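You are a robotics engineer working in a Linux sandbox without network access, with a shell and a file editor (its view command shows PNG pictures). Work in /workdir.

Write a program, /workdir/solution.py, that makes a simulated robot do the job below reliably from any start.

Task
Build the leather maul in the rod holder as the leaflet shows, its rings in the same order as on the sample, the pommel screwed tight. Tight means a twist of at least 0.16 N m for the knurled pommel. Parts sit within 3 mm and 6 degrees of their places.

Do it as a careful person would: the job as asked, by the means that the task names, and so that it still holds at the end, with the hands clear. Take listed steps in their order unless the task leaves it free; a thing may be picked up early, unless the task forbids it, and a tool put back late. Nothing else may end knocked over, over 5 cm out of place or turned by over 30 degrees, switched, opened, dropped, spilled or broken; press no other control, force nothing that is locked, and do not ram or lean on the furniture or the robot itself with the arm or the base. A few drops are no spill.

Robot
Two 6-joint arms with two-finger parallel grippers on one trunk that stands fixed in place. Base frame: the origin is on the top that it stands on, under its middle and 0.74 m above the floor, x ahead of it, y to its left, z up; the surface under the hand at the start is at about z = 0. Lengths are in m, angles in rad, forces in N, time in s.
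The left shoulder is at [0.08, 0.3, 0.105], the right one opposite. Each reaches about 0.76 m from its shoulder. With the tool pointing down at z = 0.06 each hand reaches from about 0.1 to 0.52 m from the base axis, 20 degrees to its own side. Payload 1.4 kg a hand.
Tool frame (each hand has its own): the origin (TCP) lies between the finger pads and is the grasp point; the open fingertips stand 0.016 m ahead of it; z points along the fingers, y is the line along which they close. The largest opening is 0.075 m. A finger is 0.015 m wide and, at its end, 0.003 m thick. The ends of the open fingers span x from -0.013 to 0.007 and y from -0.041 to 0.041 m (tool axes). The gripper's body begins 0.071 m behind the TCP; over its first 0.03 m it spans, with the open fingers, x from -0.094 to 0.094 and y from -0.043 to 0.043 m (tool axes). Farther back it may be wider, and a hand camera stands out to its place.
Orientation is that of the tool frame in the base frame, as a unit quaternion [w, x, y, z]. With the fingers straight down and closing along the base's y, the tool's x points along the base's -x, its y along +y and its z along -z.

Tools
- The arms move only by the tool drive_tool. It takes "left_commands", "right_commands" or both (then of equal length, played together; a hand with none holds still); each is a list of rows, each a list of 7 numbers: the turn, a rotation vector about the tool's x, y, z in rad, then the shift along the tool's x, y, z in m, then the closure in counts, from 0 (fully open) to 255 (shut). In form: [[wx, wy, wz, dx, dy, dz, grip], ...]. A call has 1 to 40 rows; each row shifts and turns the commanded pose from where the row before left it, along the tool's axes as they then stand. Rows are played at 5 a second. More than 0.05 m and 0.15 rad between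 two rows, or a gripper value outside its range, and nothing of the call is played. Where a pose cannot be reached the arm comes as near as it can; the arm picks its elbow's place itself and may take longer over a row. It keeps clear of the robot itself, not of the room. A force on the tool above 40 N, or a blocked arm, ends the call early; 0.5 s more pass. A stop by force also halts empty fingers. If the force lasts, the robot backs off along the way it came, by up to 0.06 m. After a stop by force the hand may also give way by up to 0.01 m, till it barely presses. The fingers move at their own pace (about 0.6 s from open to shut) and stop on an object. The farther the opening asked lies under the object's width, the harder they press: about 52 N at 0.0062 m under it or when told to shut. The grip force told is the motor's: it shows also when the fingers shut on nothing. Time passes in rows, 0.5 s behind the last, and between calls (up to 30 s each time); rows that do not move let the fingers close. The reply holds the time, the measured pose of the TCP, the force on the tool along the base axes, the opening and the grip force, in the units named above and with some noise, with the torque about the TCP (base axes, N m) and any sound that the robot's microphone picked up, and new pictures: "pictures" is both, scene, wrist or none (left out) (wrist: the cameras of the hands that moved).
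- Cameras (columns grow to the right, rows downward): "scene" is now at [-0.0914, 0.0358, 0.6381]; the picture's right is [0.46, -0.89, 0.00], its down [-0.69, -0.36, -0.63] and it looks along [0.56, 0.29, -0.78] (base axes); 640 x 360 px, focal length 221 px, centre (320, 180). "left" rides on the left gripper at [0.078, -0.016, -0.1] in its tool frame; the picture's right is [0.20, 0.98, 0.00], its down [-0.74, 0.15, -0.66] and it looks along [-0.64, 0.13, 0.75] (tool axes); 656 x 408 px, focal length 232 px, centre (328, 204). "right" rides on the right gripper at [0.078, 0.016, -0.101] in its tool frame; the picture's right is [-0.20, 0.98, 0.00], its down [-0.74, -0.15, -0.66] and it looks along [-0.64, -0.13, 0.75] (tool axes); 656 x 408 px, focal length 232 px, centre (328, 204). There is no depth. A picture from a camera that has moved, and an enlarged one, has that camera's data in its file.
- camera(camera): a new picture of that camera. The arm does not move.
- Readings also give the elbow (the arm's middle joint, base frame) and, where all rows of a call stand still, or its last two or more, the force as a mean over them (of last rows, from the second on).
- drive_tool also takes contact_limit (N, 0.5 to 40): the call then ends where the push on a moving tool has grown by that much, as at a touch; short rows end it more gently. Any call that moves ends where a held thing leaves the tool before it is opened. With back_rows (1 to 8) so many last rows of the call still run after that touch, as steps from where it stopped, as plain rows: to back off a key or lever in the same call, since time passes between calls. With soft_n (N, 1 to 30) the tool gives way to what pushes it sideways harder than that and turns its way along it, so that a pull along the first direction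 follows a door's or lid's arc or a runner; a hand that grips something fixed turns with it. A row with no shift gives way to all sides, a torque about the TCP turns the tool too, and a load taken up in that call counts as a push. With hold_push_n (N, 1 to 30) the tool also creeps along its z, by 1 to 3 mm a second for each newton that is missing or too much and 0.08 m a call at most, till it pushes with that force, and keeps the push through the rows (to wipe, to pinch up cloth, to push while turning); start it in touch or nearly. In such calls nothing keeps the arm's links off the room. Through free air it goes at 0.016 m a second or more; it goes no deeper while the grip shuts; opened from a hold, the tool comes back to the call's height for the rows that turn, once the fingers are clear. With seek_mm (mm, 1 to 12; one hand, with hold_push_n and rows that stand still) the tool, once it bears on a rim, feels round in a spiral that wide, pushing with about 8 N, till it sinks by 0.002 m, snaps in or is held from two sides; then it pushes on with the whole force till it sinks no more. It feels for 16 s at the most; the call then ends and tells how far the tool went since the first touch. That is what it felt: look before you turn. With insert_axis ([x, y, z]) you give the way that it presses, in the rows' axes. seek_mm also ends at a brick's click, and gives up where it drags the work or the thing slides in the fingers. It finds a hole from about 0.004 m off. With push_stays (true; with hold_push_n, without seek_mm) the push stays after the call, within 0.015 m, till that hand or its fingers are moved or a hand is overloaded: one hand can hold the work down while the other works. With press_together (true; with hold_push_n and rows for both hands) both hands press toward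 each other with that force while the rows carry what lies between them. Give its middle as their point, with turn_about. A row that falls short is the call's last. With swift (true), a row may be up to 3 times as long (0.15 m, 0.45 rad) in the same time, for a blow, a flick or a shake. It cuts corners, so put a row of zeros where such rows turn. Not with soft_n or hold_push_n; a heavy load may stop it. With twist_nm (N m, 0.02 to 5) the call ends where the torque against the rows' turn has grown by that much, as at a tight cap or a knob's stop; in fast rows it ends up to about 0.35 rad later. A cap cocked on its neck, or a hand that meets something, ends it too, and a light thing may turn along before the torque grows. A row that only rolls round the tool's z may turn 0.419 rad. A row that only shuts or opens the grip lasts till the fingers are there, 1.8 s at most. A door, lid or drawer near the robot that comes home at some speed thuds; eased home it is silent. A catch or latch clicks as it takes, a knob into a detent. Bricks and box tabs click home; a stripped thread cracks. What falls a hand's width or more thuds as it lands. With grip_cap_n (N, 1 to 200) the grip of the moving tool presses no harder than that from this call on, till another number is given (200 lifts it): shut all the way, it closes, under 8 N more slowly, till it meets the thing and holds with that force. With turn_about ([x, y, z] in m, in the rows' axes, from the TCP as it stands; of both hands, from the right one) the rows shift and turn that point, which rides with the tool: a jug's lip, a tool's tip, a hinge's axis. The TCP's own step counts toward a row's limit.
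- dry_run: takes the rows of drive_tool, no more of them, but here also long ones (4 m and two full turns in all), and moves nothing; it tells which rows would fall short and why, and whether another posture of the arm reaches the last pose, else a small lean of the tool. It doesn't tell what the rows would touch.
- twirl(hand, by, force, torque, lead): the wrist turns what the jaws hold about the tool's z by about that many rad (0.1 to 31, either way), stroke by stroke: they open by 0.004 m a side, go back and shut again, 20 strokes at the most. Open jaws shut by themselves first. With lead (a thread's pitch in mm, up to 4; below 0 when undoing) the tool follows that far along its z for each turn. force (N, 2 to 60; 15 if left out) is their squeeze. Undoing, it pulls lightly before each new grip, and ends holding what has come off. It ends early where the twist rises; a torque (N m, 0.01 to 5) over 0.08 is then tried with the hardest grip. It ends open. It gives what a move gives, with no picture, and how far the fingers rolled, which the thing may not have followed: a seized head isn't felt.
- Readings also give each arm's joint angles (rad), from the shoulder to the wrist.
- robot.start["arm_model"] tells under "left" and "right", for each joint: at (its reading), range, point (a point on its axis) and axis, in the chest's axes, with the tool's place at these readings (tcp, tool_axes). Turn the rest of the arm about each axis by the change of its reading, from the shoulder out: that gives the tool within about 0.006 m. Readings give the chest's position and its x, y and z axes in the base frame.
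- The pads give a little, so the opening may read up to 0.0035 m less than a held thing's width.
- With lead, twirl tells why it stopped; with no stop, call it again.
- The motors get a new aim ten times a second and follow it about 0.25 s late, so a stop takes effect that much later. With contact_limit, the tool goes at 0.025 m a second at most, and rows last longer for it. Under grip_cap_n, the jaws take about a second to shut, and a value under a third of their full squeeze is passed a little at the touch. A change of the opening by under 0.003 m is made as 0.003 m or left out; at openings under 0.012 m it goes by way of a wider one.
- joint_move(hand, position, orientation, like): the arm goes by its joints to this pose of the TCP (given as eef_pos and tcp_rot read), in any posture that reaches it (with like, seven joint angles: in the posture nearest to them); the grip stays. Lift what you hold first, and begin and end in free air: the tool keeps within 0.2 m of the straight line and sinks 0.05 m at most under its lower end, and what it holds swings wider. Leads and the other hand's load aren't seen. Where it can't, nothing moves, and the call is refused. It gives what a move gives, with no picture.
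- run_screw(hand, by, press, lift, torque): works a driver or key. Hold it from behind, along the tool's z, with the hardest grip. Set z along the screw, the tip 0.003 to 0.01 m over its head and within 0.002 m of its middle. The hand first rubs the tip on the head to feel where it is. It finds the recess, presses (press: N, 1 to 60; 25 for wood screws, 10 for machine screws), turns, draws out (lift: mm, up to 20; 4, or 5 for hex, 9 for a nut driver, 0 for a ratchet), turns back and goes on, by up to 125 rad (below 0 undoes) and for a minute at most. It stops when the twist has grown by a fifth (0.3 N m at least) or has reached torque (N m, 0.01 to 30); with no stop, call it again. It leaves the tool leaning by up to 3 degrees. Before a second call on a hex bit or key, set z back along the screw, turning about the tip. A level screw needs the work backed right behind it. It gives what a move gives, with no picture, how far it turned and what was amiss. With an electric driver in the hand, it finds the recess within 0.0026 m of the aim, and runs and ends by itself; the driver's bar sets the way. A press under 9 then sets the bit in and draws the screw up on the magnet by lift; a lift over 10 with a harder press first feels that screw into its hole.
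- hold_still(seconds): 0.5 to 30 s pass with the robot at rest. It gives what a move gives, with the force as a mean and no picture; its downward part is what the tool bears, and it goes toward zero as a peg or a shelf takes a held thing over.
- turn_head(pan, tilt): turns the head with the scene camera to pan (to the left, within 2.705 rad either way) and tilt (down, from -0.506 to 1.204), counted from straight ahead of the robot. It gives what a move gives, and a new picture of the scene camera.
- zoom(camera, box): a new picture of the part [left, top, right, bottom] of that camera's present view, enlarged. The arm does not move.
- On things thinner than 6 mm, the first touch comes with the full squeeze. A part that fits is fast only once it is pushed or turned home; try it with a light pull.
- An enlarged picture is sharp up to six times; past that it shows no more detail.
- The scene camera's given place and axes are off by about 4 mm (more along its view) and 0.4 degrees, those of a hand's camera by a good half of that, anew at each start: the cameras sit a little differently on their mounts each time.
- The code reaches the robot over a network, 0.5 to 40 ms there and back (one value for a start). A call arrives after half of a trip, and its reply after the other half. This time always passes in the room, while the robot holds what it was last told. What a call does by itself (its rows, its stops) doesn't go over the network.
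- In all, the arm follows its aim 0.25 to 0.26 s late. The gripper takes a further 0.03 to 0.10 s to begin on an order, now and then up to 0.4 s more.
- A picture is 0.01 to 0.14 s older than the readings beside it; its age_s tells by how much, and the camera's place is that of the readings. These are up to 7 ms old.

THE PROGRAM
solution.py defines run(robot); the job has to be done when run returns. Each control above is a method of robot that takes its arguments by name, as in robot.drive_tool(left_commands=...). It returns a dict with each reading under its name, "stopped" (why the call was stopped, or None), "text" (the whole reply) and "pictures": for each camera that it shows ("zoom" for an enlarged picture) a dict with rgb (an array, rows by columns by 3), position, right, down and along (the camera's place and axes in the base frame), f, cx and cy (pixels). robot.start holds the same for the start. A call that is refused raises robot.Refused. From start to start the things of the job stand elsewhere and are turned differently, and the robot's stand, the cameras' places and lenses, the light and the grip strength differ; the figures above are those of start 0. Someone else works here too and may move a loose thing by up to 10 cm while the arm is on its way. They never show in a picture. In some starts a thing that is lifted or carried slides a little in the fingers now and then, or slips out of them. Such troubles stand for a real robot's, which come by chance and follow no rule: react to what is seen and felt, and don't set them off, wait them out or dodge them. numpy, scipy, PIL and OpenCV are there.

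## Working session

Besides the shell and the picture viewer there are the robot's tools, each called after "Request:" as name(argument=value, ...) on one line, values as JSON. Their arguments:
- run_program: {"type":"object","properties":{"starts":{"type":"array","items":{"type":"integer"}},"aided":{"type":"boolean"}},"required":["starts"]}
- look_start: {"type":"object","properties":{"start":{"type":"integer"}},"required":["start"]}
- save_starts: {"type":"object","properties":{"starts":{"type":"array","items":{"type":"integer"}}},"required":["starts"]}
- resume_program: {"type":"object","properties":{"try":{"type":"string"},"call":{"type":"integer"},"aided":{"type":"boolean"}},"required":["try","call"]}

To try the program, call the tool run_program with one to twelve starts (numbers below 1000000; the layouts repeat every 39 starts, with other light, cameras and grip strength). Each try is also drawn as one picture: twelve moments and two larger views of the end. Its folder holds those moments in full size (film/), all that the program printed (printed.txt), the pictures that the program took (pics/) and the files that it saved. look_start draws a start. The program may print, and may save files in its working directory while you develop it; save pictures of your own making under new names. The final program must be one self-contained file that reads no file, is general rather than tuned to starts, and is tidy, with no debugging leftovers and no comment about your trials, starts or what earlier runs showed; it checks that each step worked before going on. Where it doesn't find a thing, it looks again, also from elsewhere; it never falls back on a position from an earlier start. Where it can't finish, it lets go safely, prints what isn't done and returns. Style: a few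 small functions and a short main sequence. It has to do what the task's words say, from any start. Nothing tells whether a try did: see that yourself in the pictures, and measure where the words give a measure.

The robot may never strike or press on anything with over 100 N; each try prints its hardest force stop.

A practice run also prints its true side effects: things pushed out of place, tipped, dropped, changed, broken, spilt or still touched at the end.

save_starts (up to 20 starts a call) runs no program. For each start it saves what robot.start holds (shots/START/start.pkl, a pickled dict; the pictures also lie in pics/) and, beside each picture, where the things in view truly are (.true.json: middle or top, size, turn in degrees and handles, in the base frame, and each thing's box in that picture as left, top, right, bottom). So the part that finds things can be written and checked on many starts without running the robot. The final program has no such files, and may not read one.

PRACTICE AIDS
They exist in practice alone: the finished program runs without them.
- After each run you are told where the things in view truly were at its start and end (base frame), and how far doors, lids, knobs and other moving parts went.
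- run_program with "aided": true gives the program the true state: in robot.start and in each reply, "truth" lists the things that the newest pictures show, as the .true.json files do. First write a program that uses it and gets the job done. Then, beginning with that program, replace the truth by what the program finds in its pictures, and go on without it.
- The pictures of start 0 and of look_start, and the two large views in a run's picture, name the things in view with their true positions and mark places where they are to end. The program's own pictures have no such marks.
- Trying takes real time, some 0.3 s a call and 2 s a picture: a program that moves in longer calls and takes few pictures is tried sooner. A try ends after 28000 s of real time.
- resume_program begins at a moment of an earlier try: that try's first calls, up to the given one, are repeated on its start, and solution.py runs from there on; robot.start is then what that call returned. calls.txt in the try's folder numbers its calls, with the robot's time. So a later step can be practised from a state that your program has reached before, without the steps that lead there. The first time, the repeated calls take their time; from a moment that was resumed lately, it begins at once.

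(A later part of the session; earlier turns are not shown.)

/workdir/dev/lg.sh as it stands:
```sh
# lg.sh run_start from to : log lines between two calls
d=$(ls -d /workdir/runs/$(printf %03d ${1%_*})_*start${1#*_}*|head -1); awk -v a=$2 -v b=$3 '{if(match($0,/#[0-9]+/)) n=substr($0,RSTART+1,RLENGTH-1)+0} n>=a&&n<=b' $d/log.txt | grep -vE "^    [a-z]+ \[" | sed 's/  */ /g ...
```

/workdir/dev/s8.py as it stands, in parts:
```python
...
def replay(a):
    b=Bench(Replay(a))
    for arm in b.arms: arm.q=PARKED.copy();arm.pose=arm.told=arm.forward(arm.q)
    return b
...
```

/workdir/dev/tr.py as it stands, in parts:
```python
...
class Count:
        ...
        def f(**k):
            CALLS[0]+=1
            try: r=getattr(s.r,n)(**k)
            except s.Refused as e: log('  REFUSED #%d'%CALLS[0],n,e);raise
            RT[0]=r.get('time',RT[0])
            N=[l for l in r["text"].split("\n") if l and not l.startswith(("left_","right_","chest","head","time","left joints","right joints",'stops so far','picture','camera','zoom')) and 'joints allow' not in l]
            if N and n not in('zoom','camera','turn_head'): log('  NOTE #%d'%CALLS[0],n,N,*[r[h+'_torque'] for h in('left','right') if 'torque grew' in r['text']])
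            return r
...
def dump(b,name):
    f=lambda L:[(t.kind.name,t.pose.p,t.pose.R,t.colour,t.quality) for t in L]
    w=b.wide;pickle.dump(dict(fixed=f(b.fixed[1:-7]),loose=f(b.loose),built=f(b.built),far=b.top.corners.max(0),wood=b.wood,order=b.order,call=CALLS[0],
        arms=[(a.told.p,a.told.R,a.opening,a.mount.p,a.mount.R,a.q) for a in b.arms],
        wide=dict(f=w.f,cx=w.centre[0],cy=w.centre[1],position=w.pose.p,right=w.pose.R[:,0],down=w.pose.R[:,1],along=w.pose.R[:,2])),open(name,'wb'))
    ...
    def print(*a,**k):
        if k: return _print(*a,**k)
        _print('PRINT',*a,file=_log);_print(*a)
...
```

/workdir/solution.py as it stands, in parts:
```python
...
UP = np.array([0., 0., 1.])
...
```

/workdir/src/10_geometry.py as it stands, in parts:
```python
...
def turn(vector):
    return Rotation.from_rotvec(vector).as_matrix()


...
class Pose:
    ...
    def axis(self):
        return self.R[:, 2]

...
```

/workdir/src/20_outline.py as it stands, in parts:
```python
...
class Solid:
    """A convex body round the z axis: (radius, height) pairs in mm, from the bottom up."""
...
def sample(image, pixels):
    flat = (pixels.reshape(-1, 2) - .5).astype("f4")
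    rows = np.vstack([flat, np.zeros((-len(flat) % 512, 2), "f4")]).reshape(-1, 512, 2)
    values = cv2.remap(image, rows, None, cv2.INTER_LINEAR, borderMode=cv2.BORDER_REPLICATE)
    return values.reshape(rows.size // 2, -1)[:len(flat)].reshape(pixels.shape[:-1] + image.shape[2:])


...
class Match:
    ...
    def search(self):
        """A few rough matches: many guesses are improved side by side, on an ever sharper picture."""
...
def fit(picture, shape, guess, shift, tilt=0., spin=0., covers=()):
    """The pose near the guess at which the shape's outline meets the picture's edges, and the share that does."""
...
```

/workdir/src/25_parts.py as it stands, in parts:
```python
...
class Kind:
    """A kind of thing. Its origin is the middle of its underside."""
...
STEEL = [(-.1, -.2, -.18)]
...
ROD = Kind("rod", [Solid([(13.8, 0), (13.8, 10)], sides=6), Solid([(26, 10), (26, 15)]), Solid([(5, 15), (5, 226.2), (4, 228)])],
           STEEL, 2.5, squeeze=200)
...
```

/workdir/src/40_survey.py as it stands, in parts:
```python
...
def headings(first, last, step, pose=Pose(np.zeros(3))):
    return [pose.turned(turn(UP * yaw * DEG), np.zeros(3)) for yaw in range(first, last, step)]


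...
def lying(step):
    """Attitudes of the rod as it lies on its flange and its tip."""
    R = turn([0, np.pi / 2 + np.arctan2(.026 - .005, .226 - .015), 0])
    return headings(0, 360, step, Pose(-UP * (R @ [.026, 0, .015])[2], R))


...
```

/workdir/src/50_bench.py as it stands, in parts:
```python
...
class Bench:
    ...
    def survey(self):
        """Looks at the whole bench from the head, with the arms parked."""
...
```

```bash
cd /workdir && cat src/70_fit.py src/80_screw.py src/90_main.py; cat dev/tr.py dev/mk.sh dev/sw.py
```

```text
# ---------------------------------------------------------------- putting the maul together

def stack(parts, origin):
    """The top of a stack of parts as plain cylinders, measured from an origin."""
    return [Solid([(part.kind.radius / MM, ((part.pose.p - origin.p)[2] + z) / MM) for z in (0, part.kind.height)]) for part in parts[-4:]]


class Aim:
    """The mouth at which a held part has to enter, as the hand sees it."""

    def __init__(self, bench, arm, mouth, step):
        options = [(cost + confusion(bench, (pose @ arm.mount).p) + bench.whim(), pose) for cost, pose in stations(bench, arm, arm.held, step)]
        if not options:
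            raise Trouble(f"the {arm.held.kind.name} cannot be brought to its place in this grip")
        self.bench, self.arm, self.mouth, self.station = bench, arm, mouth, min(options, key=lambda option: option[0])[1]

    def pose(self, height):
        """The tool's pose with the part so high over the mouth."""
        return mate(self.arm.held, self.station, self.mouth + self.mouth.axis * height)

    def enter(self):
        """Centres the part over the mouth and lowers it in."""
        arm = self.arm
        for _ in range(4):
            for doubt in (.002, .001, .001, .001, .001):
                miss = self.look(doubt)
                if norm(miss * FLAT) < self.play and miss[2] < .005:
                    break
                arm.nudge(self.pose(.003), arm.held.pose.p, slack(.4, 1, spin=self.twist))
            arm.refuge = self.pose(.04)
            arm.nudge(self.pose(-.003), arm.held.pose.p, slack(.4, 1, .05), 1)
            depth = self.push()
            if depth > .0035:
                return
            arm.glide([arm.pose + UP * (.008 + depth)], .006)
        raise Trouble(f"the {arm.held.kind.name} does not go in")


class SocketAim(Aim):
    """The rod's hexagon and the holder's socket."""
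    play, twist = .0006, .012

    def __init__(self, bench, arm):
        inspect(arm)
        super().__init__(bench, arm, bench.holder.pose + UP * HOLDER.height, 60)

    def pose(self, height):
        poses = [self.mouth @ (spin + UP * height) @ self.arm.held.pose.inverse for spin in headings(0, 360, 60)]
        return min(poses, key=lambda pose: angle(pose.axis, self.station.axis))

    def look(self, doubt, zoom=2):
        """Measures anew, and gives the rod's foot from the mouth; without doubt, the mouth stays as it was seen."""
        arm, holder = self.arm, self.mouth @ Pose(-UP * HOLDER.height)
        picture = arm.look(arm.pose @ arm.held.pose.p, zoom)
        rod = see_held(arm, picture, .004, [(HOLDER.shape[1:], holder)])
        if doubt:
            holder = certain(fit(picture, HOLDER.shape + SOCKET, holder, doubt, 6 * doubt, 6 * doubt, [(ROD.shape, rod)]), HOLDER.name, .4)
            self.mouth = holder @ Pose(UP * HOLDER.height)
        return self.mouth.inverse @ rod.p

    def approach(self):
        """Carries the rod to just over the socket, by way of a place from which the whole holder is in sight."""
        arm, back = self.arm, -unit(self.station.axis * FLAT) * .025
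        self.bench.travel(arm, arm.solve(self.pose(.044)))
        inspect(arm)
        arm.refuge = self.pose(.044)
        arm.glide([self.pose(.026) + back])
        self.look(.01, 1.4)
        arm.glide([self.pose(.012) + back])
        self.look(.003, 1.7)
        arm.glide([self.pose(.008)], .008)

    def push(self):
        """Pushes on, a little harder if the hexagon sticks, and gives how deep it is."""
        for height in (-.007, -.01):
            self.arm.glide([self.pose(height)], .004)
            depth = -self.look(0)[2]
            if not .0015 < depth < .005:
                break
        return depth


class TipAim(Aim):
    """A part and the rod's tip; their distance from the hand is checked from the side by the other hand."""
    play, twist = .0007, .1

    def __init__(self, bench, arm):
        tip, self.watcher = tip_of(bench), bench.other(arm)
        super().__init__(bench, arm, bench.sightings.get((arm, "own"), tip), 15)
        self.side, self.stack = bench.sightings.get((self.watcher, "side"), tip), stack(bench.built[1:], tip)

    def look(self, doubt, first=False):
        """Measures anew, and gives the held part's place from the tip."""
        arm = self.arm
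        picture = arm.look((arm.pose @ arm.held.pose.p + self.mouth.p) / 2 - UP * .015 * first, 1.8 if first else 3.5)
        part = see_held(arm, picture, .005 if first else .002)
        covers = [(arm.held.kind.shape, part), arm.fingers()] + [(self.stack, self.mouth)] * (not first)
        tip = certain(fit(picture, TIP + self.stack * first, self.mouth, doubt, 6 * doubt, covers=covers), "rod's tip")
        self.mouth = part @ self.from_side(part, tip, unit(tip.p - picture.pose.p), first)
        self.bench.sightings.update({(arm, "own"): self.mouth, (self.watcher, "side"): self.side})
        return self.mouth.inverse @ part.p

    def from_side(self, part, tip, ray, first):
        """The tip's pose from the part, with what the own camera cannot tell along its ray taken from the side."""
        kind, fingers = self.arm.held.kind, [Placed(self.arm.fingers()[0][0], self.arm.held.pose.inverse)]
        side = Pose(self.side.p, align(tip.axis, self.side.axis) @ tip.R)
        guess, ray = side @ tip.inverse @ part, side.R @ tip.R.T @ ray
        sight = side.p - self.watcher.pose @ self.watcher.mount.p
        picture = self.watcher.look((side.p + guess.p) / 2, min(norm(sight) * (9 if first else 21), 6))
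        if first:
            seen = fit(picture, kind.shape + fingers, guess, .014, .05, .05)
        else:
            seen = fit(picture, kind.shape, guess, leeway(sight, .003, .0015), (0, .03), covers=[(fingers, guess)])
        seen = certain(seen, f"{kind.name} from the side", .25)
        side += seen.p - guess.p
        shift = np.transpose([ray * .0025, unit(np.cross(UP, sight)) * .0005, UP * .0015]) * (1 + first)
        covers = [(kind.shape + fingers, seen)] + [(self.stack, side)] * (not first)
        self.side = certain(fit(picture, TIP + self.stack * first, side, shift, .015 * (1 + first), covers=covers), "rod's tip from the side", .3)
        return seen.inverse @ self.side

    def approach(self):
        """Carries the part to just over the tip."""
        self.bench.travel(self.arm, self.arm.solve(self.pose(.04)))
        self.bench.travel(self.watcher, watch_posture(self.bench, self.watcher))
        self.look(.011, True)
        self.arm.refuge = self.pose(.04)
        self.arm.glide([self.pose(.03), self.pose(.012)])

    def push(self):
        """Pushes on, and gives how deep the tip is in the part. A pommel that has gone on must not be lifted again."""
        arm = self.arm
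        arm.glide([self.pose(-.009)], .004)
        if arm.held.kind is not POMMEL:
            see_held(arm, arm.look(arm.pose @ arm.held.middle, 3.5), .002)
        part = self.mouth.inverse @ arm.pose @ arm.held.pose
        return -part.p[2] if arm.held.kind is POMMEL or norm(part.p * FLAT) < .004 and part.axis[2] > .97 else 0


def seat_rod(bench, arm):
    """Stands the rod with its hexagon in the holder's socket."""
    aim = SocketAim(bench, arm)
    aim.approach()
    aim.enter()
    arm.glide([aim.pose(SEAT - HOLDER.height)], .004)
    arm.refuge = None
    release(arm)


def thread(bench, arm):
    """Puts a part on the rod and lets it slide home."""
    aim = TipAim(bench, arm)
    aim.approach()
    aim.enter()
    arm.glide([aim.pose(0) + UP * -plunge(bench)], .01)
    arm.jaws(gape(arm.held.kind))
    arm.held = None
    arm.bear(arm.q)
    arm.glide([arm.refuge], .02)


def landed(bench, kind):
    """Whether the head's camera sees the next part in its place."""
    place, rod = next_seat(bench), [(ROD.shape, bench.built[0].pose)] if bench.built else []
    if kind is POMMEL:
        place, rod = place + UP * .008, []
    picture = enlarge(bench.robot, "scene", bench.wide, bench.wide.project(place @ (UP * kind.height / 2)), 2.5 if kind is ROD else 6)
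    arms = [([arm.balls(arm.q) for arm in bench.arms], Pose(np.zeros(3)))]
    shift = np.transpose([UP * .008, unit(np.cross(UP, place.p - picture.pose.p)) * .002, np.zeros(3)])
    pose, quality = fit(picture, ROD.shape[1:] if kind is ROD else kind.shape, place, shift, covers=rod + arms)
    return quality > .42 and norm(pose.p - place.p) < (.012 if kind is POMMEL else .005)


# ---------------------------------------------------------------- screwing the pommel down

TWIST = .25
MOST_STROKES = 70


def longest_stroke(bench):
    """The arm and the hold that can turn the pommel farthest, and the tool's poses at the start, middle and end of that turn."""
    options, pommel = [], bench.built[-1]
    for arm, lean in itertools.product(bench.arms, (50, 60, 70)):
        R = pointing(0, lean * DEG)
        hold = Thing(POMMEL, Pose(UP * .012 - R @ [0, 0, .008], R).inverse)
        things = [thing for thing in bench.obstacles(arm, parked=True) if thing not in (pommel, bench.built[0])]
        poses = [pose for _, pose in bench.reaches(arm, pommel.pose, hold, (0, .015), things, 5)]
        poses.sort(key=lambda pose: -np.arctan2(pose.axis[1], pose.axis[0]))
        breaks = [k for k in range(1, len(poses)) if angle(poses[k].axis, poses[k - 1].axis) > 6 * DEG]
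        for run in np.split(np.array(poses), breaks):
            options += [(len(run) - lean / 5 + 2 * bench.whim(), arm, hold, run)] * (len(run) > 6)
    if not options:
        raise Trouble("the pommel cannot be turned")
    _, arm, hold, run = max(options, key=lambda option: option[0])
    return arm, hold, list(run[[1, len(run) // 2, -2]])


class Strokes:
    """Clockwise strokes of one hand round the pommel's axis."""

    def __init__(self, bench):
        self.bench, self.gap, self.stack = bench, .006, stack(bench.built[:-1], bench.built[-1].pose)
        self.arm, self.hold, self.poses = longest_stroke(bench)

    def look(self, pose, doubt, zoom=3):
        """Measures the gap to the washer, and gives the tool's pose close to another that is centred on the pommel."""
        arm, guess = self.arm, pose @ self.hold.pose
        picture = arm.look(guess.p, zoom)
        pommel = certain(fit(picture, POMMEL.shape, guess, doubt, covers=[arm.fingers()]), "pommel on the rod")
        covers, shift = [arm.fingers(), (POMMEL.shape, pommel)], leeway(guess.axis, max(doubt / 2, .003), .0005)
        top = certain(fit(picture, self.stack, pommel + guess.axis * -self.gap, shift, 5 * doubt, covers=covers), "washer under the pommel")
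        self.gap = (top.inverse @ pommel.p)[2]
        return mate(self.hold, pose, Pose(pommel.p, top.R))

    def approach(self):
        """Lowers the open fingers round the pommel at the stroke's end, and measures the stroke on the way to its start."""
        arm, end = self.arm, self.poses[-1]
        arm.opening = WIDEST
        self.bench.travel(arm, arm.solve(end + UP * HOVER))
        error = self.look(end, .011, 1.8) @ end.inverse
        for k in (2, 1, 0):
            pose = error @ self.poses[k]
            arm.refuge = pose + UP * HOVER
            arm.glide([pose])
            pose = self.look(pose, .004)
            error, self.poses[k] = pose @ self.poses[k].inverse, pose

    def turn(self):
        """Grips, turns, lets go and goes back. Tells whether the pommel resisted."""
        arm, resisted = self.arm, False
        arm.nudge(self.poses[0], self.hold.middle, slack(1.5, 2, .03), 2)
        arm.jaws(0, grip_cap_n=POMMEL.squeeze)
        check_grip(arm, POMMEL)
        try:
            arm.glide(self.poses[1:], twist_nm=TWIST)
        except Stopped as stop:
            resisted = "torque" in str(stop)
        arm.jaws(gape(POMMEL))
        arm.glide(self.poses[:1], .0135)
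        shift = self.look(self.poses[0], .002).p - self.poses[0].p
        self.poses = [pose + shift for pose in self.poses]
        return resisted


def tighten(bench):
    """Turns the pommel down until it sits on the washer and has resisted twice running."""
    strokes, resisted = Strokes(bench), 0
    strokes.approach()
    for _ in range(MOST_STROKES):
        resisted = (resisted + 1) * strokes.turn()
        if resisted >= 2 and strokes.gap < .0015:
            return
    raise Trouble("the pommel does not come tight")


# ---------------------------------------------------------------- the job

MOST_SETBACKS = 25


def sequence(bench):
    """The parts in the order in which they go on: kind and leather."""
    rings = [(RING, name) for name in bench.order]
    return [(ROD, None)] + [(DISC, None)] * DISC.count + [(COLLAR, None), *rings, (WASHER, None), (POMMEL, None)]


def find(bench, kind, name):
    """The loose parts of a kind and a leather; if none is known, the hands look for one."""
    for _ in itertools.chain([None], bench.look_around(kind)):
        parts = [part for part in bench.loose if part.kind is kind and (name is None or leather(part.colour) == name)]
        if parts:
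            return parts
    raise Trouble(f"no {kind.name} of the right kind is in sight")


def back_off(arm):
    """Draws a hand clear of its work; it opens unless it carries something."""
    if arm.held and arm.width < .002:
        arm.held = None
    if not arm.held and not arm.opening:
        arm.jaws(max(arm.width + .02, .05))
    arm.bear(arm.q)
    refuge, arm.refuge = arm.refuge, None
    if refuge:
        arm.glide([refuge], .012)


def add_part(bench, kind, name):
    """Fetches the next part and puts it in its place."""
    arm = fetch(bench, find(bench, kind, name), serving(bench, kind))
    place = seat_rod if kind is ROD else thread
    try:
        place(bench, arm)
    except Trouble:
        back_off(arm)
        if not arm.held:
            raise
        bench.setbacks += 1
        place(bench, arm)
    if not landed(bench, kind):
        bench.park()
        if not landed(bench, kind):
            raise Trouble(f"the {kind.name} is not in its place")
    bench.add(kind)


def clear_hands(bench):
    for arm in bench.arms:
        back_off(arm)
        if arm.held:
            put_down(bench, arm)
    bench.park()


def take_stock(bench):
    """Empties the hands and sees how far the maul is and where the parts are."""
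    clear_hands(bench)
    bench.built = [part for part in bench.built if part.kind is not POMMEL]
    if bench.order:
        kind, _ = sequence(bench)[len(bench.built)]
        if landed(bench, kind):
            bench.add(kind)
    if len(bench.built) < len(sequence(bench)):
        bench.survey()


def build(bench):
    take_stock(bench)
    for kind, name in sequence(bench)[len(bench.built):]:
        add_part(bench, kind, name)
    tighten(bench)
    clear_hands(bench)


def run(robot):
    bench, troubles = Bench(robot), (Trouble, robot.Refused)
    for arm in bench.arms:
        with suppress(*troubles):
            rise(arm)
    for _ in range(MOST_SETBACKS):
        try:
            build(bench)
            print("The maul is built and its pommel is tight.")
            return
        except troubles as trouble:
            print(f"Setback: {trouble}.")
            bench.setbacks += 1
    with suppress(*troubles):
        clear_hands(bench)
    print(f"Not done: {len(bench.built)} of {sum(kind.count for kind in PARTS)} parts are in place, and the pommel is not tight.")


# ================= dev tracing
import time,pickle,base64,traceback,dataclasses
np.set_printoptions(precision=2, suppress=True, linewidth=200)
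_log=open('log.txt','w',buffering=1);_fits=open('fits.pkl','wb');CALLS=[0];_N=[0];_t0=time.time();RT=[0.]
def log(*a): print(*a,file=_log)
def enc(o):
    if isinstance(o,(list,tuple)): return [enc(x) for x in o]
    if dataclasses.is_dataclass(o): return {'@':type(o).__name__,**{f.name:enc(getattr(o,f.name)) for f in dataclasses.fields(o)}}
    return o
def _name(shape):
    for k in(*PARTS,HOLDER,SAMPLE):
        if shape[0] is k.shape[0] or k is ROD and shape[0] is k.shape[1]: return k.name.split()[-1]
    return 'tip' if shape[0] is TIP[0] else '?'
_fit=fit;_enlarge=enlarge
def enlarge(robot,camera,view,pixel,zoom):
    p=_enlarge(robot,camera,view,pixel,zoom);p.call=CALLS[0];p.cam=camera;return p
def fit(picture,shape,guess,shift,tilt=0.,spin=0.,covers=()):
    pose,q=_fit(picture,shape,guess,shift,tilt,spin,covers)
    if hasattr(picture,'call'):
        import sys;who=sys._getframe(1);who=(who.f_back if who.f_code.co_name[0]=='<' else who).f_code.co_name
        pickle.dump(dict(call=picture.call,who=who,name=_name(shape),cam=picture.pose.p,args=enc([shape,guess,shift,tilt,spin,list(covers)]),pose=enc(pose),q=q),_fits);_fits.flush()
        log('   fit #%d'%picture.call,picture.cam[0],who,_name(shape),'q%.2f'%q,'d',(pose.p-guess.p)*1e3,'tilt %.1f'%(angle(pose.axis,guess.axis)/DEG))
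    return pose,q
def trace(cls,name,fmt=None):
    f=getattr(cls,name) if cls else globals()[name]
    def g(*a,**k):
        r=f(*a,**k);log(' ',name,'#%d'%CALLS[0],*(fmt(a,r) if fmt else ()));return r
    setattr(cls,name,g) if cls else globals().__setitem__(name,g)
class Count:
    def __init__(s,r): s.r=r;s.start=r.start;s.Refused=r.Refused
    def __getattr__(s,n):
        def f(**k):
            CALLS[0]+=1
            try: r=getattr(s.r,n)(**k)
            except s.Refused as e: log('  REFUSED #%d'%CALLS[0],n,e);raise
            RT[0]=r.get('time',RT[0])
            N=[l for l in r["text"].split("\n") if l and not l.startswith(("left_","right_","chest","head","time","left joints","right joints",'stops so far','picture','camera','zoom')) and 'joints allow' not in l]
            if N and n not in('zoom','camera','turn_head'): log('  NOTE #%d'%CALLS[0],n,N,*[r[h+'_torque'] for h in('left','right') if 'torque grew' in r['text']])
            return r
        return f
_init=Trouble.__init__
def _tinit(s,*a): _init(s,*a);log('TROUBLE #%d'%CALLS[0],*a)
Trouble.__init__=_tinit
for _c in(TipAim,SocketAim): trace(_c,'look',lambda a,r:('miss',r*1e3,'held',a[0].arm.held.pose.p*1e3));trace(_c,'push',lambda a,r:(r,))
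trace(Strokes,'look',lambda a,r:('gap %.2f'%(a[0].gap*1e3),r.p*1e3,(r.p-a[0].arm.pose.p)*1e3));trace(Strokes,'turn',lambda a,r:(r,))
trace(Arm,'nudge',lambda a,r:((a[1]@a[2]-a[0].pose@a[2])*1e3,))
trace(Arm,'glide',lambda a,r:((a[1][-1].p-a[0].pose.p)*1e3,a[0].reply[a[0].hand+'_ft_force'],a[0].reply[a[0].hand+'_torque']))
trace(Arm,'press',lambda a,r:(a[0].pose.p*1e3,))
trace(Arm,'jaws',lambda a,r:(a[0].width,))
trace(None,'landed',lambda a,r:(r,))
trace(Bench,'survey',lambda a,r:(a[0].order,'\n    '+'; '.join('%s %s %.2f'%(leather(t.colour) if t.kind is RING else t.kind.name.split()[-1],(t.pose.p*1e3).round().astype(int),t.quality)+' tilt%d'%(angle(t.pose.axis,UP)/DEG)*int(t.pose.axis[2]<.99) for t in a[0].loose)))
_travel=Bench.travel
def _tr(b,arm,goal):
    c=CALLS[0];_travel(b,arm,goal)
    if CALLS[0]>c: log('  travel #%d'%CALLS[0],arm.hand,arm.pose.p*1e3,(arm.forward(goal).p-arm.pose.p)*1e3)
Bench.travel=_tr
_pick=pick
def pick(b,part,arm,hold,pose):
    log('  PICK',arm.hand,part.pose.p*1e3,'lean %.0f'%(angle(pose.axis,-UP)/DEG),'heading %.0f'%(np.arctan2(pose.axis[1],pose.axis[0])/DEG),hold.pose.p*1e3);return _pick(b,part,arm,hold,pose)
def dump(b,name):
    f=lambda L:[(t.kind.name,t.pose.p,t.pose.R,t.colour,t.quality) for t in L]
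    w=b.wide;pickle.dump(dict(fixed=f(b.fixed[1:-7]),loose=f(b.loose),built=f(b.built),far=b.top.corners.max(0),wood=b.wood,order=b.order,call=CALLS[0],
        arms=[(a.told.p,a.told.R,a.opening,a.mount.p,a.mount.R,a.q) for a in b.arms],
        wide=dict(f=w.f,cx=w.centre[0],cy=w.centre[1],position=w.pose.p,right=w.pose.R[:,0],down=w.pose.R[:,1],along=w.pose.R[:,2])),open(name,'wb'))
_add=add_part
def add_part(b,kind,name):
    log('STEP',len(b.built),kind.name,name,'#%d'%CALLS[0],'sim %.0f real %.0f'%(RT[0],time.time()-_t0));dump(b,'state%02d.pkl'%len(b.built));return _add(b,kind,name)
_tighten=tighten
def tighten(b):
    log('STEP tighten #%d'%CALLS[0],'sim %.0f real %.0f'%(RT[0],time.time()-_t0));dump(b,'state19.pkl');return _tighten(b)
_run=run
def run(robot):
    global print
    import builtins;_print=builtins.print
    def print(*a,**k):
        if k: return _print(*a,**k)
        _print('PRINT',*a,file=_log);_print(*a)
    try: _run(Count(robot))
    except Exception as e: log(traceback.format_exc());print('CRASH',repr(e))
    log('END #%d'%CALLS[0],'sim %.0f real %.0f'%(RT[0],time.time()-_t0))
cd /workdir; cat src/*.py dev/tr.py > solution.py; echo "MOST_SETBACKS=${1:-4}" >> solution.py; python -m py_compile solution.py && python -m pyflakes solution.py 2>/dev/null | grep -v redefinition | head


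# ================= dev sweep: rod, hidden parts, reachability
def build(bench):
    take_stock(bench)
    if not bench.built: add_part(bench,ROD,None)
    bench.park();log('STEP hidden #%d'%CALLS[0],'sim %.0f real %.0f'%(RT[0],time.time()-_t0))
    for kind in PARTS[1:]:
        if bench.missing(kind):
            n=0
            for _ in bench.look_around(kind):
                n+=1
                if bench.missing(kind)<=0: break
            log('RESULT looked',kind.name,n,'missing',bench.missing(kind),(bench.loose[-1].pose.p*1e3).round(),bench.loose[-1].quality)
    bench.park();dump(bench,'state01.pkl');log('STEP reach #%d'%CALLS[0],'sim %.0f real %.0f'%(RT[0],time.time()-_t0));o=[]
    c=[leather(t.colour) for t in bench.loose if t.kind is RING]
    if sorted(c)!=sorted(bench.order) or bench.order[:5]!=['black','red','black','brown','tan']: o.append('COLOURS %s %s'%(sorted(c),bench.order))
    for kind in PARTS[1:]:
        ways=serving(bench,kind);s=kind.name[-3:]+':'
        for part in [p for p in bench.loose if p.kind is kind]:
            O=next(allowed_picks(bench,[part],ways),None)
            if O: s+=O[1].hand[0]
            else:
                P=list(itertools.islice(allowed_picks(bench,[part],[(c,a,h) for a in bench.arms for c,h in holds(kind)]),6))
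                ok=any(set_down(bench,*r[:3],ways) for r in P)
                s+=P[0][1].hand[0].upper() if ok else '(%s %s t%d q%.2f)'%('noplace' if P else 'nopick',(part.pose.p*1e3).round(),angle(part.pose.axis,UP)/DEG,part.quality)
            bench.loose.remove(part)
            if kind is not POMMEL: bench.add(kind)
        o.append(s)
    log('RESULT',*o)
```

```bash
cd /workdir && sh dev/lg.sh 39_191 0 60 220; cat dev/w.py; cat dev/rp.py; cat dev/s8.py
```

```text
 fit #14 s ring_order sample q0.62 d [-0.09 -0.07 0.] tilt 0.0
 survey #14 ['black' 'red' 'black' 'brown' 'tan' 'tan' 'brown' 'black' 'red' 'black'] 
STEP 0 rod None #14 sim 14 real 230
 PICK left [450.82 485.5 27.21] lean 51 heading 44 [53.18 0. -5.38]
 travel #15 left [451.3 414.4 68.2] [1.2 -0.88 1.62]
 fit #16 l locate rod q0.37 d [5.1 4.1 -4.21] tilt 3.8
TROUBLE #16 the rod is not where it was
PRINT Setback: the rod is not where it was.
 travel #17 left [312.5 255.8 590.3] [5.05 0.92 -5.1]
 fit #18 s landed rod q0.25 d [-1.8 3.51 -14.95] tilt 0.0
 landed #18 False
 survey #27 ['black' 'red' 'black' 'brown' 'tan' 'tan' 'brown' 'black' 'red' 'black'] 
STEP 0 rod None #27 sim 60 real 321
 PICK left [450.25 485. 27.18] lean 50 heading 44 [53.18 0. -5.38]
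 travel #28 left [448.4 414.5 68.5] [4.05 -0.86 2.29]
 fit #29 l locate rod q0.38 d [5.74 4.68 -4.34] tilt 4.0
TROUBLE #29 the rod is not where it was
PRINT Setback: the rod is not where it was.
 travel #30 left [313.2 254.7 589.] [4.35 2.02 -3.8]
 fit #31 s landed rod q0.24 d [-1.77 3.44 -15.07] tilt 0.0
 landed #31 False
 survey #40 ['black' 'red' 'black' 'brown' 'tan' 'tan' 'brown' 'black' 'red' 'black'] 
STEP 0 rod None #40 sim 109 real 384
 travel #41 left [201.6 443.5 278.] [-0.22 -2.06 1.98]
 travel #47 right [201.5 -444.1 278.8] [-0.04 2.69 1.22]
 travel #53 left [261.2 297.5 283.7] [-1.21 2.54 -3.72]
 travel #59 right [260.1 -301.3 279.6] [-0.08 1.33 0.42]
from rp import *
cols,scale=int(sys.argv[1]),float(sys.argv[2]);ims=[]
for a in sys.argv[3:]:
    r,ns=a.split(':');d=rdir(r);FF=fits(d)
    for n in ns.split(','):
        raw=n[0]=='r';n=int(n.strip('r'));p=pic_of(d,n);im=canvas(p);L=[F for F in FF if F['call']==n]
        L=[max((F for F in L if F['name']==k),key=lambda F:F['q']) for k in dict.fromkeys(F['name'] for F in L)]
        for F in L*(not raw): A=args(F);draw(im,p,A[0],dec(F['pose']),A[5])
        cv2.putText(im,f'{r}:{n} '+' '.join('%.2f'%F['q'] for F in L),(4,20),0,.7,(255,255,0),2);ims.append(im)
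os.system('rm -f /tmp/m.png');grid(ims,cols,scale)
from u2 import *
def dec(o):
    if isinstance(o,list): return [dec(x) for x in o]
    if isinstance(o,dict):
        c=globals()[o['@']];return c(**{k:(v if k=='profile' else dec(v)) for k,v in o.items() if k!='@'})
    return o
def rdir(a): r,st=a.split('_');return glob.glob(f'/workdir/runs/{int(r):03d}*_start{st}*')[0]
def fits(d):
    f=open(d+'/fits.pkl','rb');o=[]
    while 1:
        try: o.append(pickle.load(f))
        except Exception: return o
def picmap(d,_c={}):
    if d not in _c:
        zs=[int(l.split()[0]) for l in open(d+'/calls.txt') if l.split()[-1]=='zoom'];fs=sorted(glob.glob(d+'/pics/*zoom.png'),key=lambda f:int(os.path.basename(f).split('_')[0]))
        _c[d]=dict(zip(zs[::-1],fs[::-1]))
    return _c[d]
def pic_of(d,call,_c={}):
    p=loadpic(picmap(d)[call])
    if d not in _c: _c[d]={F['call']:F['cam'] for F in fits(d)}
    p.pose.p=_c[d].get(call,p.pose.p);return p
def args(F):
    a=dec(F['args']);a[3]=tuple(a[3]) if isinstance(a[3],list) else a[3];return a
def bench_at(a,k):
    d=rdir(a);S=pickle.load(open(f'{d}/state{k:02d}.pkl','rb'));b=Bench(Stub(int(a.split('_')[1])%39));T=lambda L:[Thing(KINDS[n],Pose(p,R),c,q) for n,p,R,c,q in L]
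    for arm,(p,R,o,mp,mR,q) in zip(b.arms,S['arms']): arm.q=q;arm.pose=arm.told=arm.forward(q);arm.opening=o
    b.top=box('bench',S['far']-[.9,1.16,.1],S['far']);fx=T(S['fixed']);b.holder,b.sample,b.pedestal=fx[:3];b.fixed=[b.top,*fx,*find_room(b.top,b.holder),*MOUNTS]
    b.loose,b.built,b.order,b.wood=T(S['loose']),T(S['built']),S['order'],S['wood'];return b
# real survey on the pictures of a run: python s8.py 39_159
from rp import *
import resource,time,u2
def rss(t): print(t,resource.getrusage(0).ru_maxrss//1024,'MB','%.1fs'%time.process_time(),end=' | ')
class Replay(Stub):
    def __init__(s,a,first=0):
        Stub.__init__(s,int(a.split('_')[1])%39);s.files=[f for f in sorted(glob.glob(rdir(a)+'/pics/*.png')) if not os.path.basename(f).startswith('000')][first:]
    def next(s,name):
        f=s.files.pop(0);p=json.load(open(f[:-4]+'.json'));p['rgb']=cv2.imread(f)[:,:,::-1].copy();return {'pictures':{name:p}}
    def turn_head(s,**k): return s.next('scene')
    def zoom(s,**k): return s.next('zoom')
def replay(a):
    b=Bench(Replay(a))
    for arm in b.arms: arm.q=PARKED.copy();arm.pose=arm.told=arm.forward(arm.q)
    return b
if __name__=='__main__':
    rss('start');b=replay(sys.argv[1]);rss('bench')
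    for n in('photograph','overhead','find_top','find_fixtures','ring_order','find_rod','find_round'):
        def w(*a,f=getattr(u2,n),n=n): r=f(*a);rss(n);return r
        setattr(u2,n,w)
    b.survey();print()
    print([(t.kind.name[-4:],(t.pose.p*1e3).round(),round(t.quality,2)) for t in b.loose if t.kind is ROD],len(b.loose))
```

```bash
cd /workdir/dev && python w.py 2 1 39_191:16,29
```

```text
(no output)
```

View /tmp/m.png

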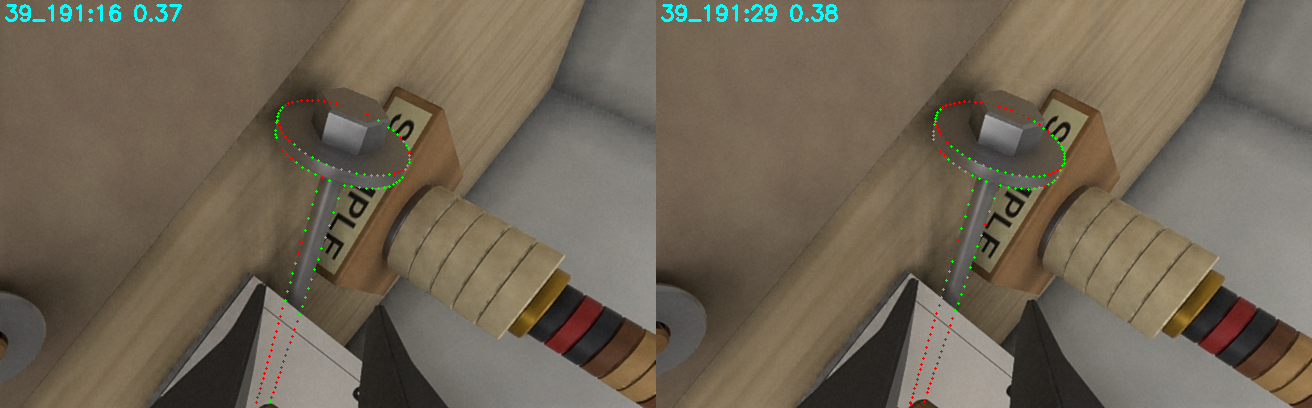

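```bash
cd /workdir/dev && cat s9.py u2.py ed.py && cat > /tmp/t1.py <<'E'
import sys;sys.path.insert(0,'/workdir/dev')
from s8 import *
import u2
b=replay('39_187')
def fr(scan,fixed,f=u2.find_rod):
    pickle.dump((scan.view.rgb,),open('/tmp/view187.pkl','wb'))
    head = Kind("head", ROD.shape[1:2] + [Solid([(5, 15), (5, 70)])], STEEL)
    for s,pose in scan.search(head, lying(10)): print('lying',round(s,2),(pose.p*1e3).round(),pose.axis.round(2))
    lev=headings(0,360,10,Pose(UP*.035,turn([0,np.pi/2,0])))
    for s,pose in scan.search(head, lev):
        p,q=fit(scan.view, ROD.shape, pose, .003, .06, .15, scan.covers)
        print('level',round(s,2),(pose.p*1e3).round(),pose.axis.round(2),(p.p*1e3).round(),p.axis.round(2),q)
    return f(scan,fixed)
u2.find_rod=fr
b.survey()
print(b.pedestal.pose, b.sample.pose.p)
E
python /tmp/t1.py
```

```text
from s8 import *
ims=[]
for a in sys.argv[1:]:
    r=Replay(a);v=overhead(photograph(r));im=canvas(v)
    try:
        b=bench_at(a,0);rod=[t for t in b.loose if t.kind is ROD][0];draw(im,v,ROD.shape,rod.pose);print(a,rod.pose.p,rod.pose.axis,rod.quality)
    except Exception as e: print(a,repr(e))
    ims.append(im[:420,30:630])
grid(ims,2,1.05)
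import sys,json,glob,pickle,os
sys.path.insert(0,'/workdir/dev')
for f in sorted(glob.glob('/workdir/src/[0-8]*.py')): exec(compile(open(f).read(),f,'exec'))
np.set_printoptions(precision=2,suppress=True,linewidth=170)
def loadpic(f):
    p=json.load(open(f[:-4]+'.json'));p['rgb']=cv2.imread(f)[:,:,::-1].copy();o=Picture(p);o.file=f;return o
def onplane(pic,uv,z):
    d=pic.ray(np.array(uv,float));return pic.pose.p+d*(z-pic.pose.p[2])/d[2]
def canvas(pic,g=1.3): return np.clip(pic.rgb[:,:,::-1]*g,0,255).astype('u1').copy()
def draw(im,pic,shape,pose,covers=()):
    P,t=outline(pic,shape,pose,covers)
    if len(P)==0: return im
    at=pic.project(pose@P);off,cl=nearest_edges(cv2.GaussianBlur(pic.lab,(0,0),1),at,t,2)
    for u,o,c in zip(at,off,cl): cv2.circle(im,tuple(int(v) for v in u),1,(0,255,0) if c>.3 and abs(o)<1.2 else (0,0,255),-1)
    return im
def grid(ims,cols,scale=1,out='/tmp/m.png'):
    h=max(i.shape[0] for i in ims);w=max(i.shape[1] for i in ims)
    M=np.zeros((h*((len(ims)+cols-1)//cols),w*cols,3),'u1')
    for k,i in enumerate(ims): M[k//cols*h:k//cols*h+i.shape[0],k%cols*w:k%cols*w+i.shape[1]]=i
    cv2.imwrite(out,cv2.resize(M,None,fx=scale,fy=scale,interpolation=cv2.INTER_AREA if scale<1 else cv2.INTER_CUBIC))
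class Stub:
    def dry_run(s,**k): return {'text':''}
    def __init__(s,n):
        s.start=pickle.load(open(f'/workdir/shots/{n}/start.pkl','rb'))
def arms_of(n):
    r=Stub(n);return [Arm(r,h) for h in('left','right')]
def survey_dir(n): return (glob.glob(f'/workdir/runs/029_start{156+n}')+glob.glob(f'/workdir/runs/0[12][0129]_start{117+n}')+glob.glob(f'/workdir/runs/018_start{n}'))[0]
def tiles_of(n): return [loadpic(f) for f in sorted(glob.glob(survey_dir(n)+'/pics/*zoom.png'))]
def truth_of(n):
    T=pickle.load(open(survey_dir(n)+'/truth.pkl','rb'))[0];o=[]
    for f in glob.glob(f'/workdir/shots/{n}/pics/*.true.json'):
        j=json.load(open(f));T=T+(j if isinstance(j,list) else j.get('things',[]))
    for t in T:
        if 'centre' in t and not any(u['name']==t['name'] and norm(np.subtract(u['centre'],t['centre']))<.012 for u in o): o.append(t)
    return o
def wide_of(n): return loadpic(sorted(glob.glob(survey_dir(n)+'/pics/*scene.png'))[-1])
def view_of(n,_c={}):
    if not _c: _c.update(pickle.load(open('/tmp/views.pkl','rb')))
    return Picture(_c[n])
def crop(im,u,r=70,s=1.5,text=''):
    u=np.array(u).astype(int)+r;c=cv2.resize(cv2.copyMakeBorder(im,r,r,r,r,0)[max(u[1]-r,0):u[1]+r,max(u[0]-r,0):u[0]+r],None,fx=s,fy=s)
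    cv2.putText(c,text,(2,14),0,.45,(255,255,0),1);return c
def scan_of(n):
    v=view_of(n);return Scan(v,np.median(v.rgb[550:700,700:1000],(0,1)).astype('f4'))
def parked_arms(n):
    A=arms_of(n)
    for a,q in zip(A,pickle.load(open(survey_dir(n)+'/truth.pkl','rb'))[1]): a.q=q;a.pose=a.told=a.forward(q)
    return A
KINDS={k.name:k for k in(ROD,DISC,COLLAR,RING,WASHER,POMMEL,STAND,HOLDER,MAT,LEAFLET,SAMPLE,PEDESTAL)}
def saved(n):
    T,far=pickle.load(open(f'/tmp/fix{n}.pkl','rb'));return [Thing(KINDS[k],Pose(p,R),c,q) for k,p,R,q,c in T],far
def bench_of(n,rod=True):
    b=Bench(Stub(n));T,far=saved(n)
    for a in b.arms: a.q=PARKED.copy();a.pose=a.told=a.forward(a.q)
    b.top=box('bench',far-[.9,1.16,.1],far);b.holder,b.sample,b.pedestal=T[:3];fx=[t for t in T if t.colour is None]
    b.fixed=[b.top,*fx,*find_room(b.top,b.holder),*MOUNTS]
    for t in T:
        if t.colour is not None and b.missing(t.kind): b.loose.append(t)
    if rod and n!=31: b.loose.append(Thing(ROD,Pose(*pickle.load(open(f'/tmp/rod{n}.pkl','rb')))))
    return b
def edit(p,*pairs):
    p='/workdir/'+p;s=open(p).read()
    for a,b in pairs:
        assert s.count(a)==1,(p,a,s.count(a))
        s=s.replace(a,b)
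    open(p,'w').write(s)
def cut(p,a,b,new):
    p='/workdir/'+p;s=open(p).read();assert s.count(a)==1,(a,s.count(a));i=s.index(a);j=s.index(b,i+1) if b else len(s)
    open(p,'w').write(s[:i]+new+s[j:])
lying 0.38 [310. 212.  27.] [ 0.64  0.76 -0.1 ]
lying 0.37 [462. 540.  27.] [ 0.94  0.34 -0.1 ]
lying 0.33 [342. 208.  27.] [-0.98 -0.17 -0.1 ]
lying 0.32 [574. 568.  27.] [-0.98 -0.17 -0.1 ]
lying 0.32 [746. -28.  27.] [ 0.   1.  -0.1]
level 0.38 [458. 536.  35.] [0.98 0.17 0.  ] [457. 536.  33.] [0.98 0.2  0.01] 0.5272312674430256
level 0.36 [306. 208.  35.] [0.77 0.64 0.  ] [306. 204.  34.] [0.79 0.62 0.02] 0.27636867040452506
level 0.35 [334. 204.  35.] [-0.98 -0.17  0.  ] [332. 205.  34.] [-0.99 -0.14  0.  ] 0.1953240015860562
level 0.31 [302. 156.  35.] [-0.34  0.94  0.  ] [299. 158.  32.] [-0.27  0.96 -0.08] 0.19198782892173802
level 0.31 [562. 556.  35.] [-0.98 -0.17  0.  ] [568. 554.  39.] [-0.97 -0.21  0.14] 0.2508035816581557
Pose(p=array([0.56, 0.52, 0.  ]), R=array([[ 0.99, -0.11,  0.  ],
       [ 0.11,  0.99,  0.  ],
       [ 0.  ,  0.  ,  1.  ]])) [0.56 0.52 0.  ]
```

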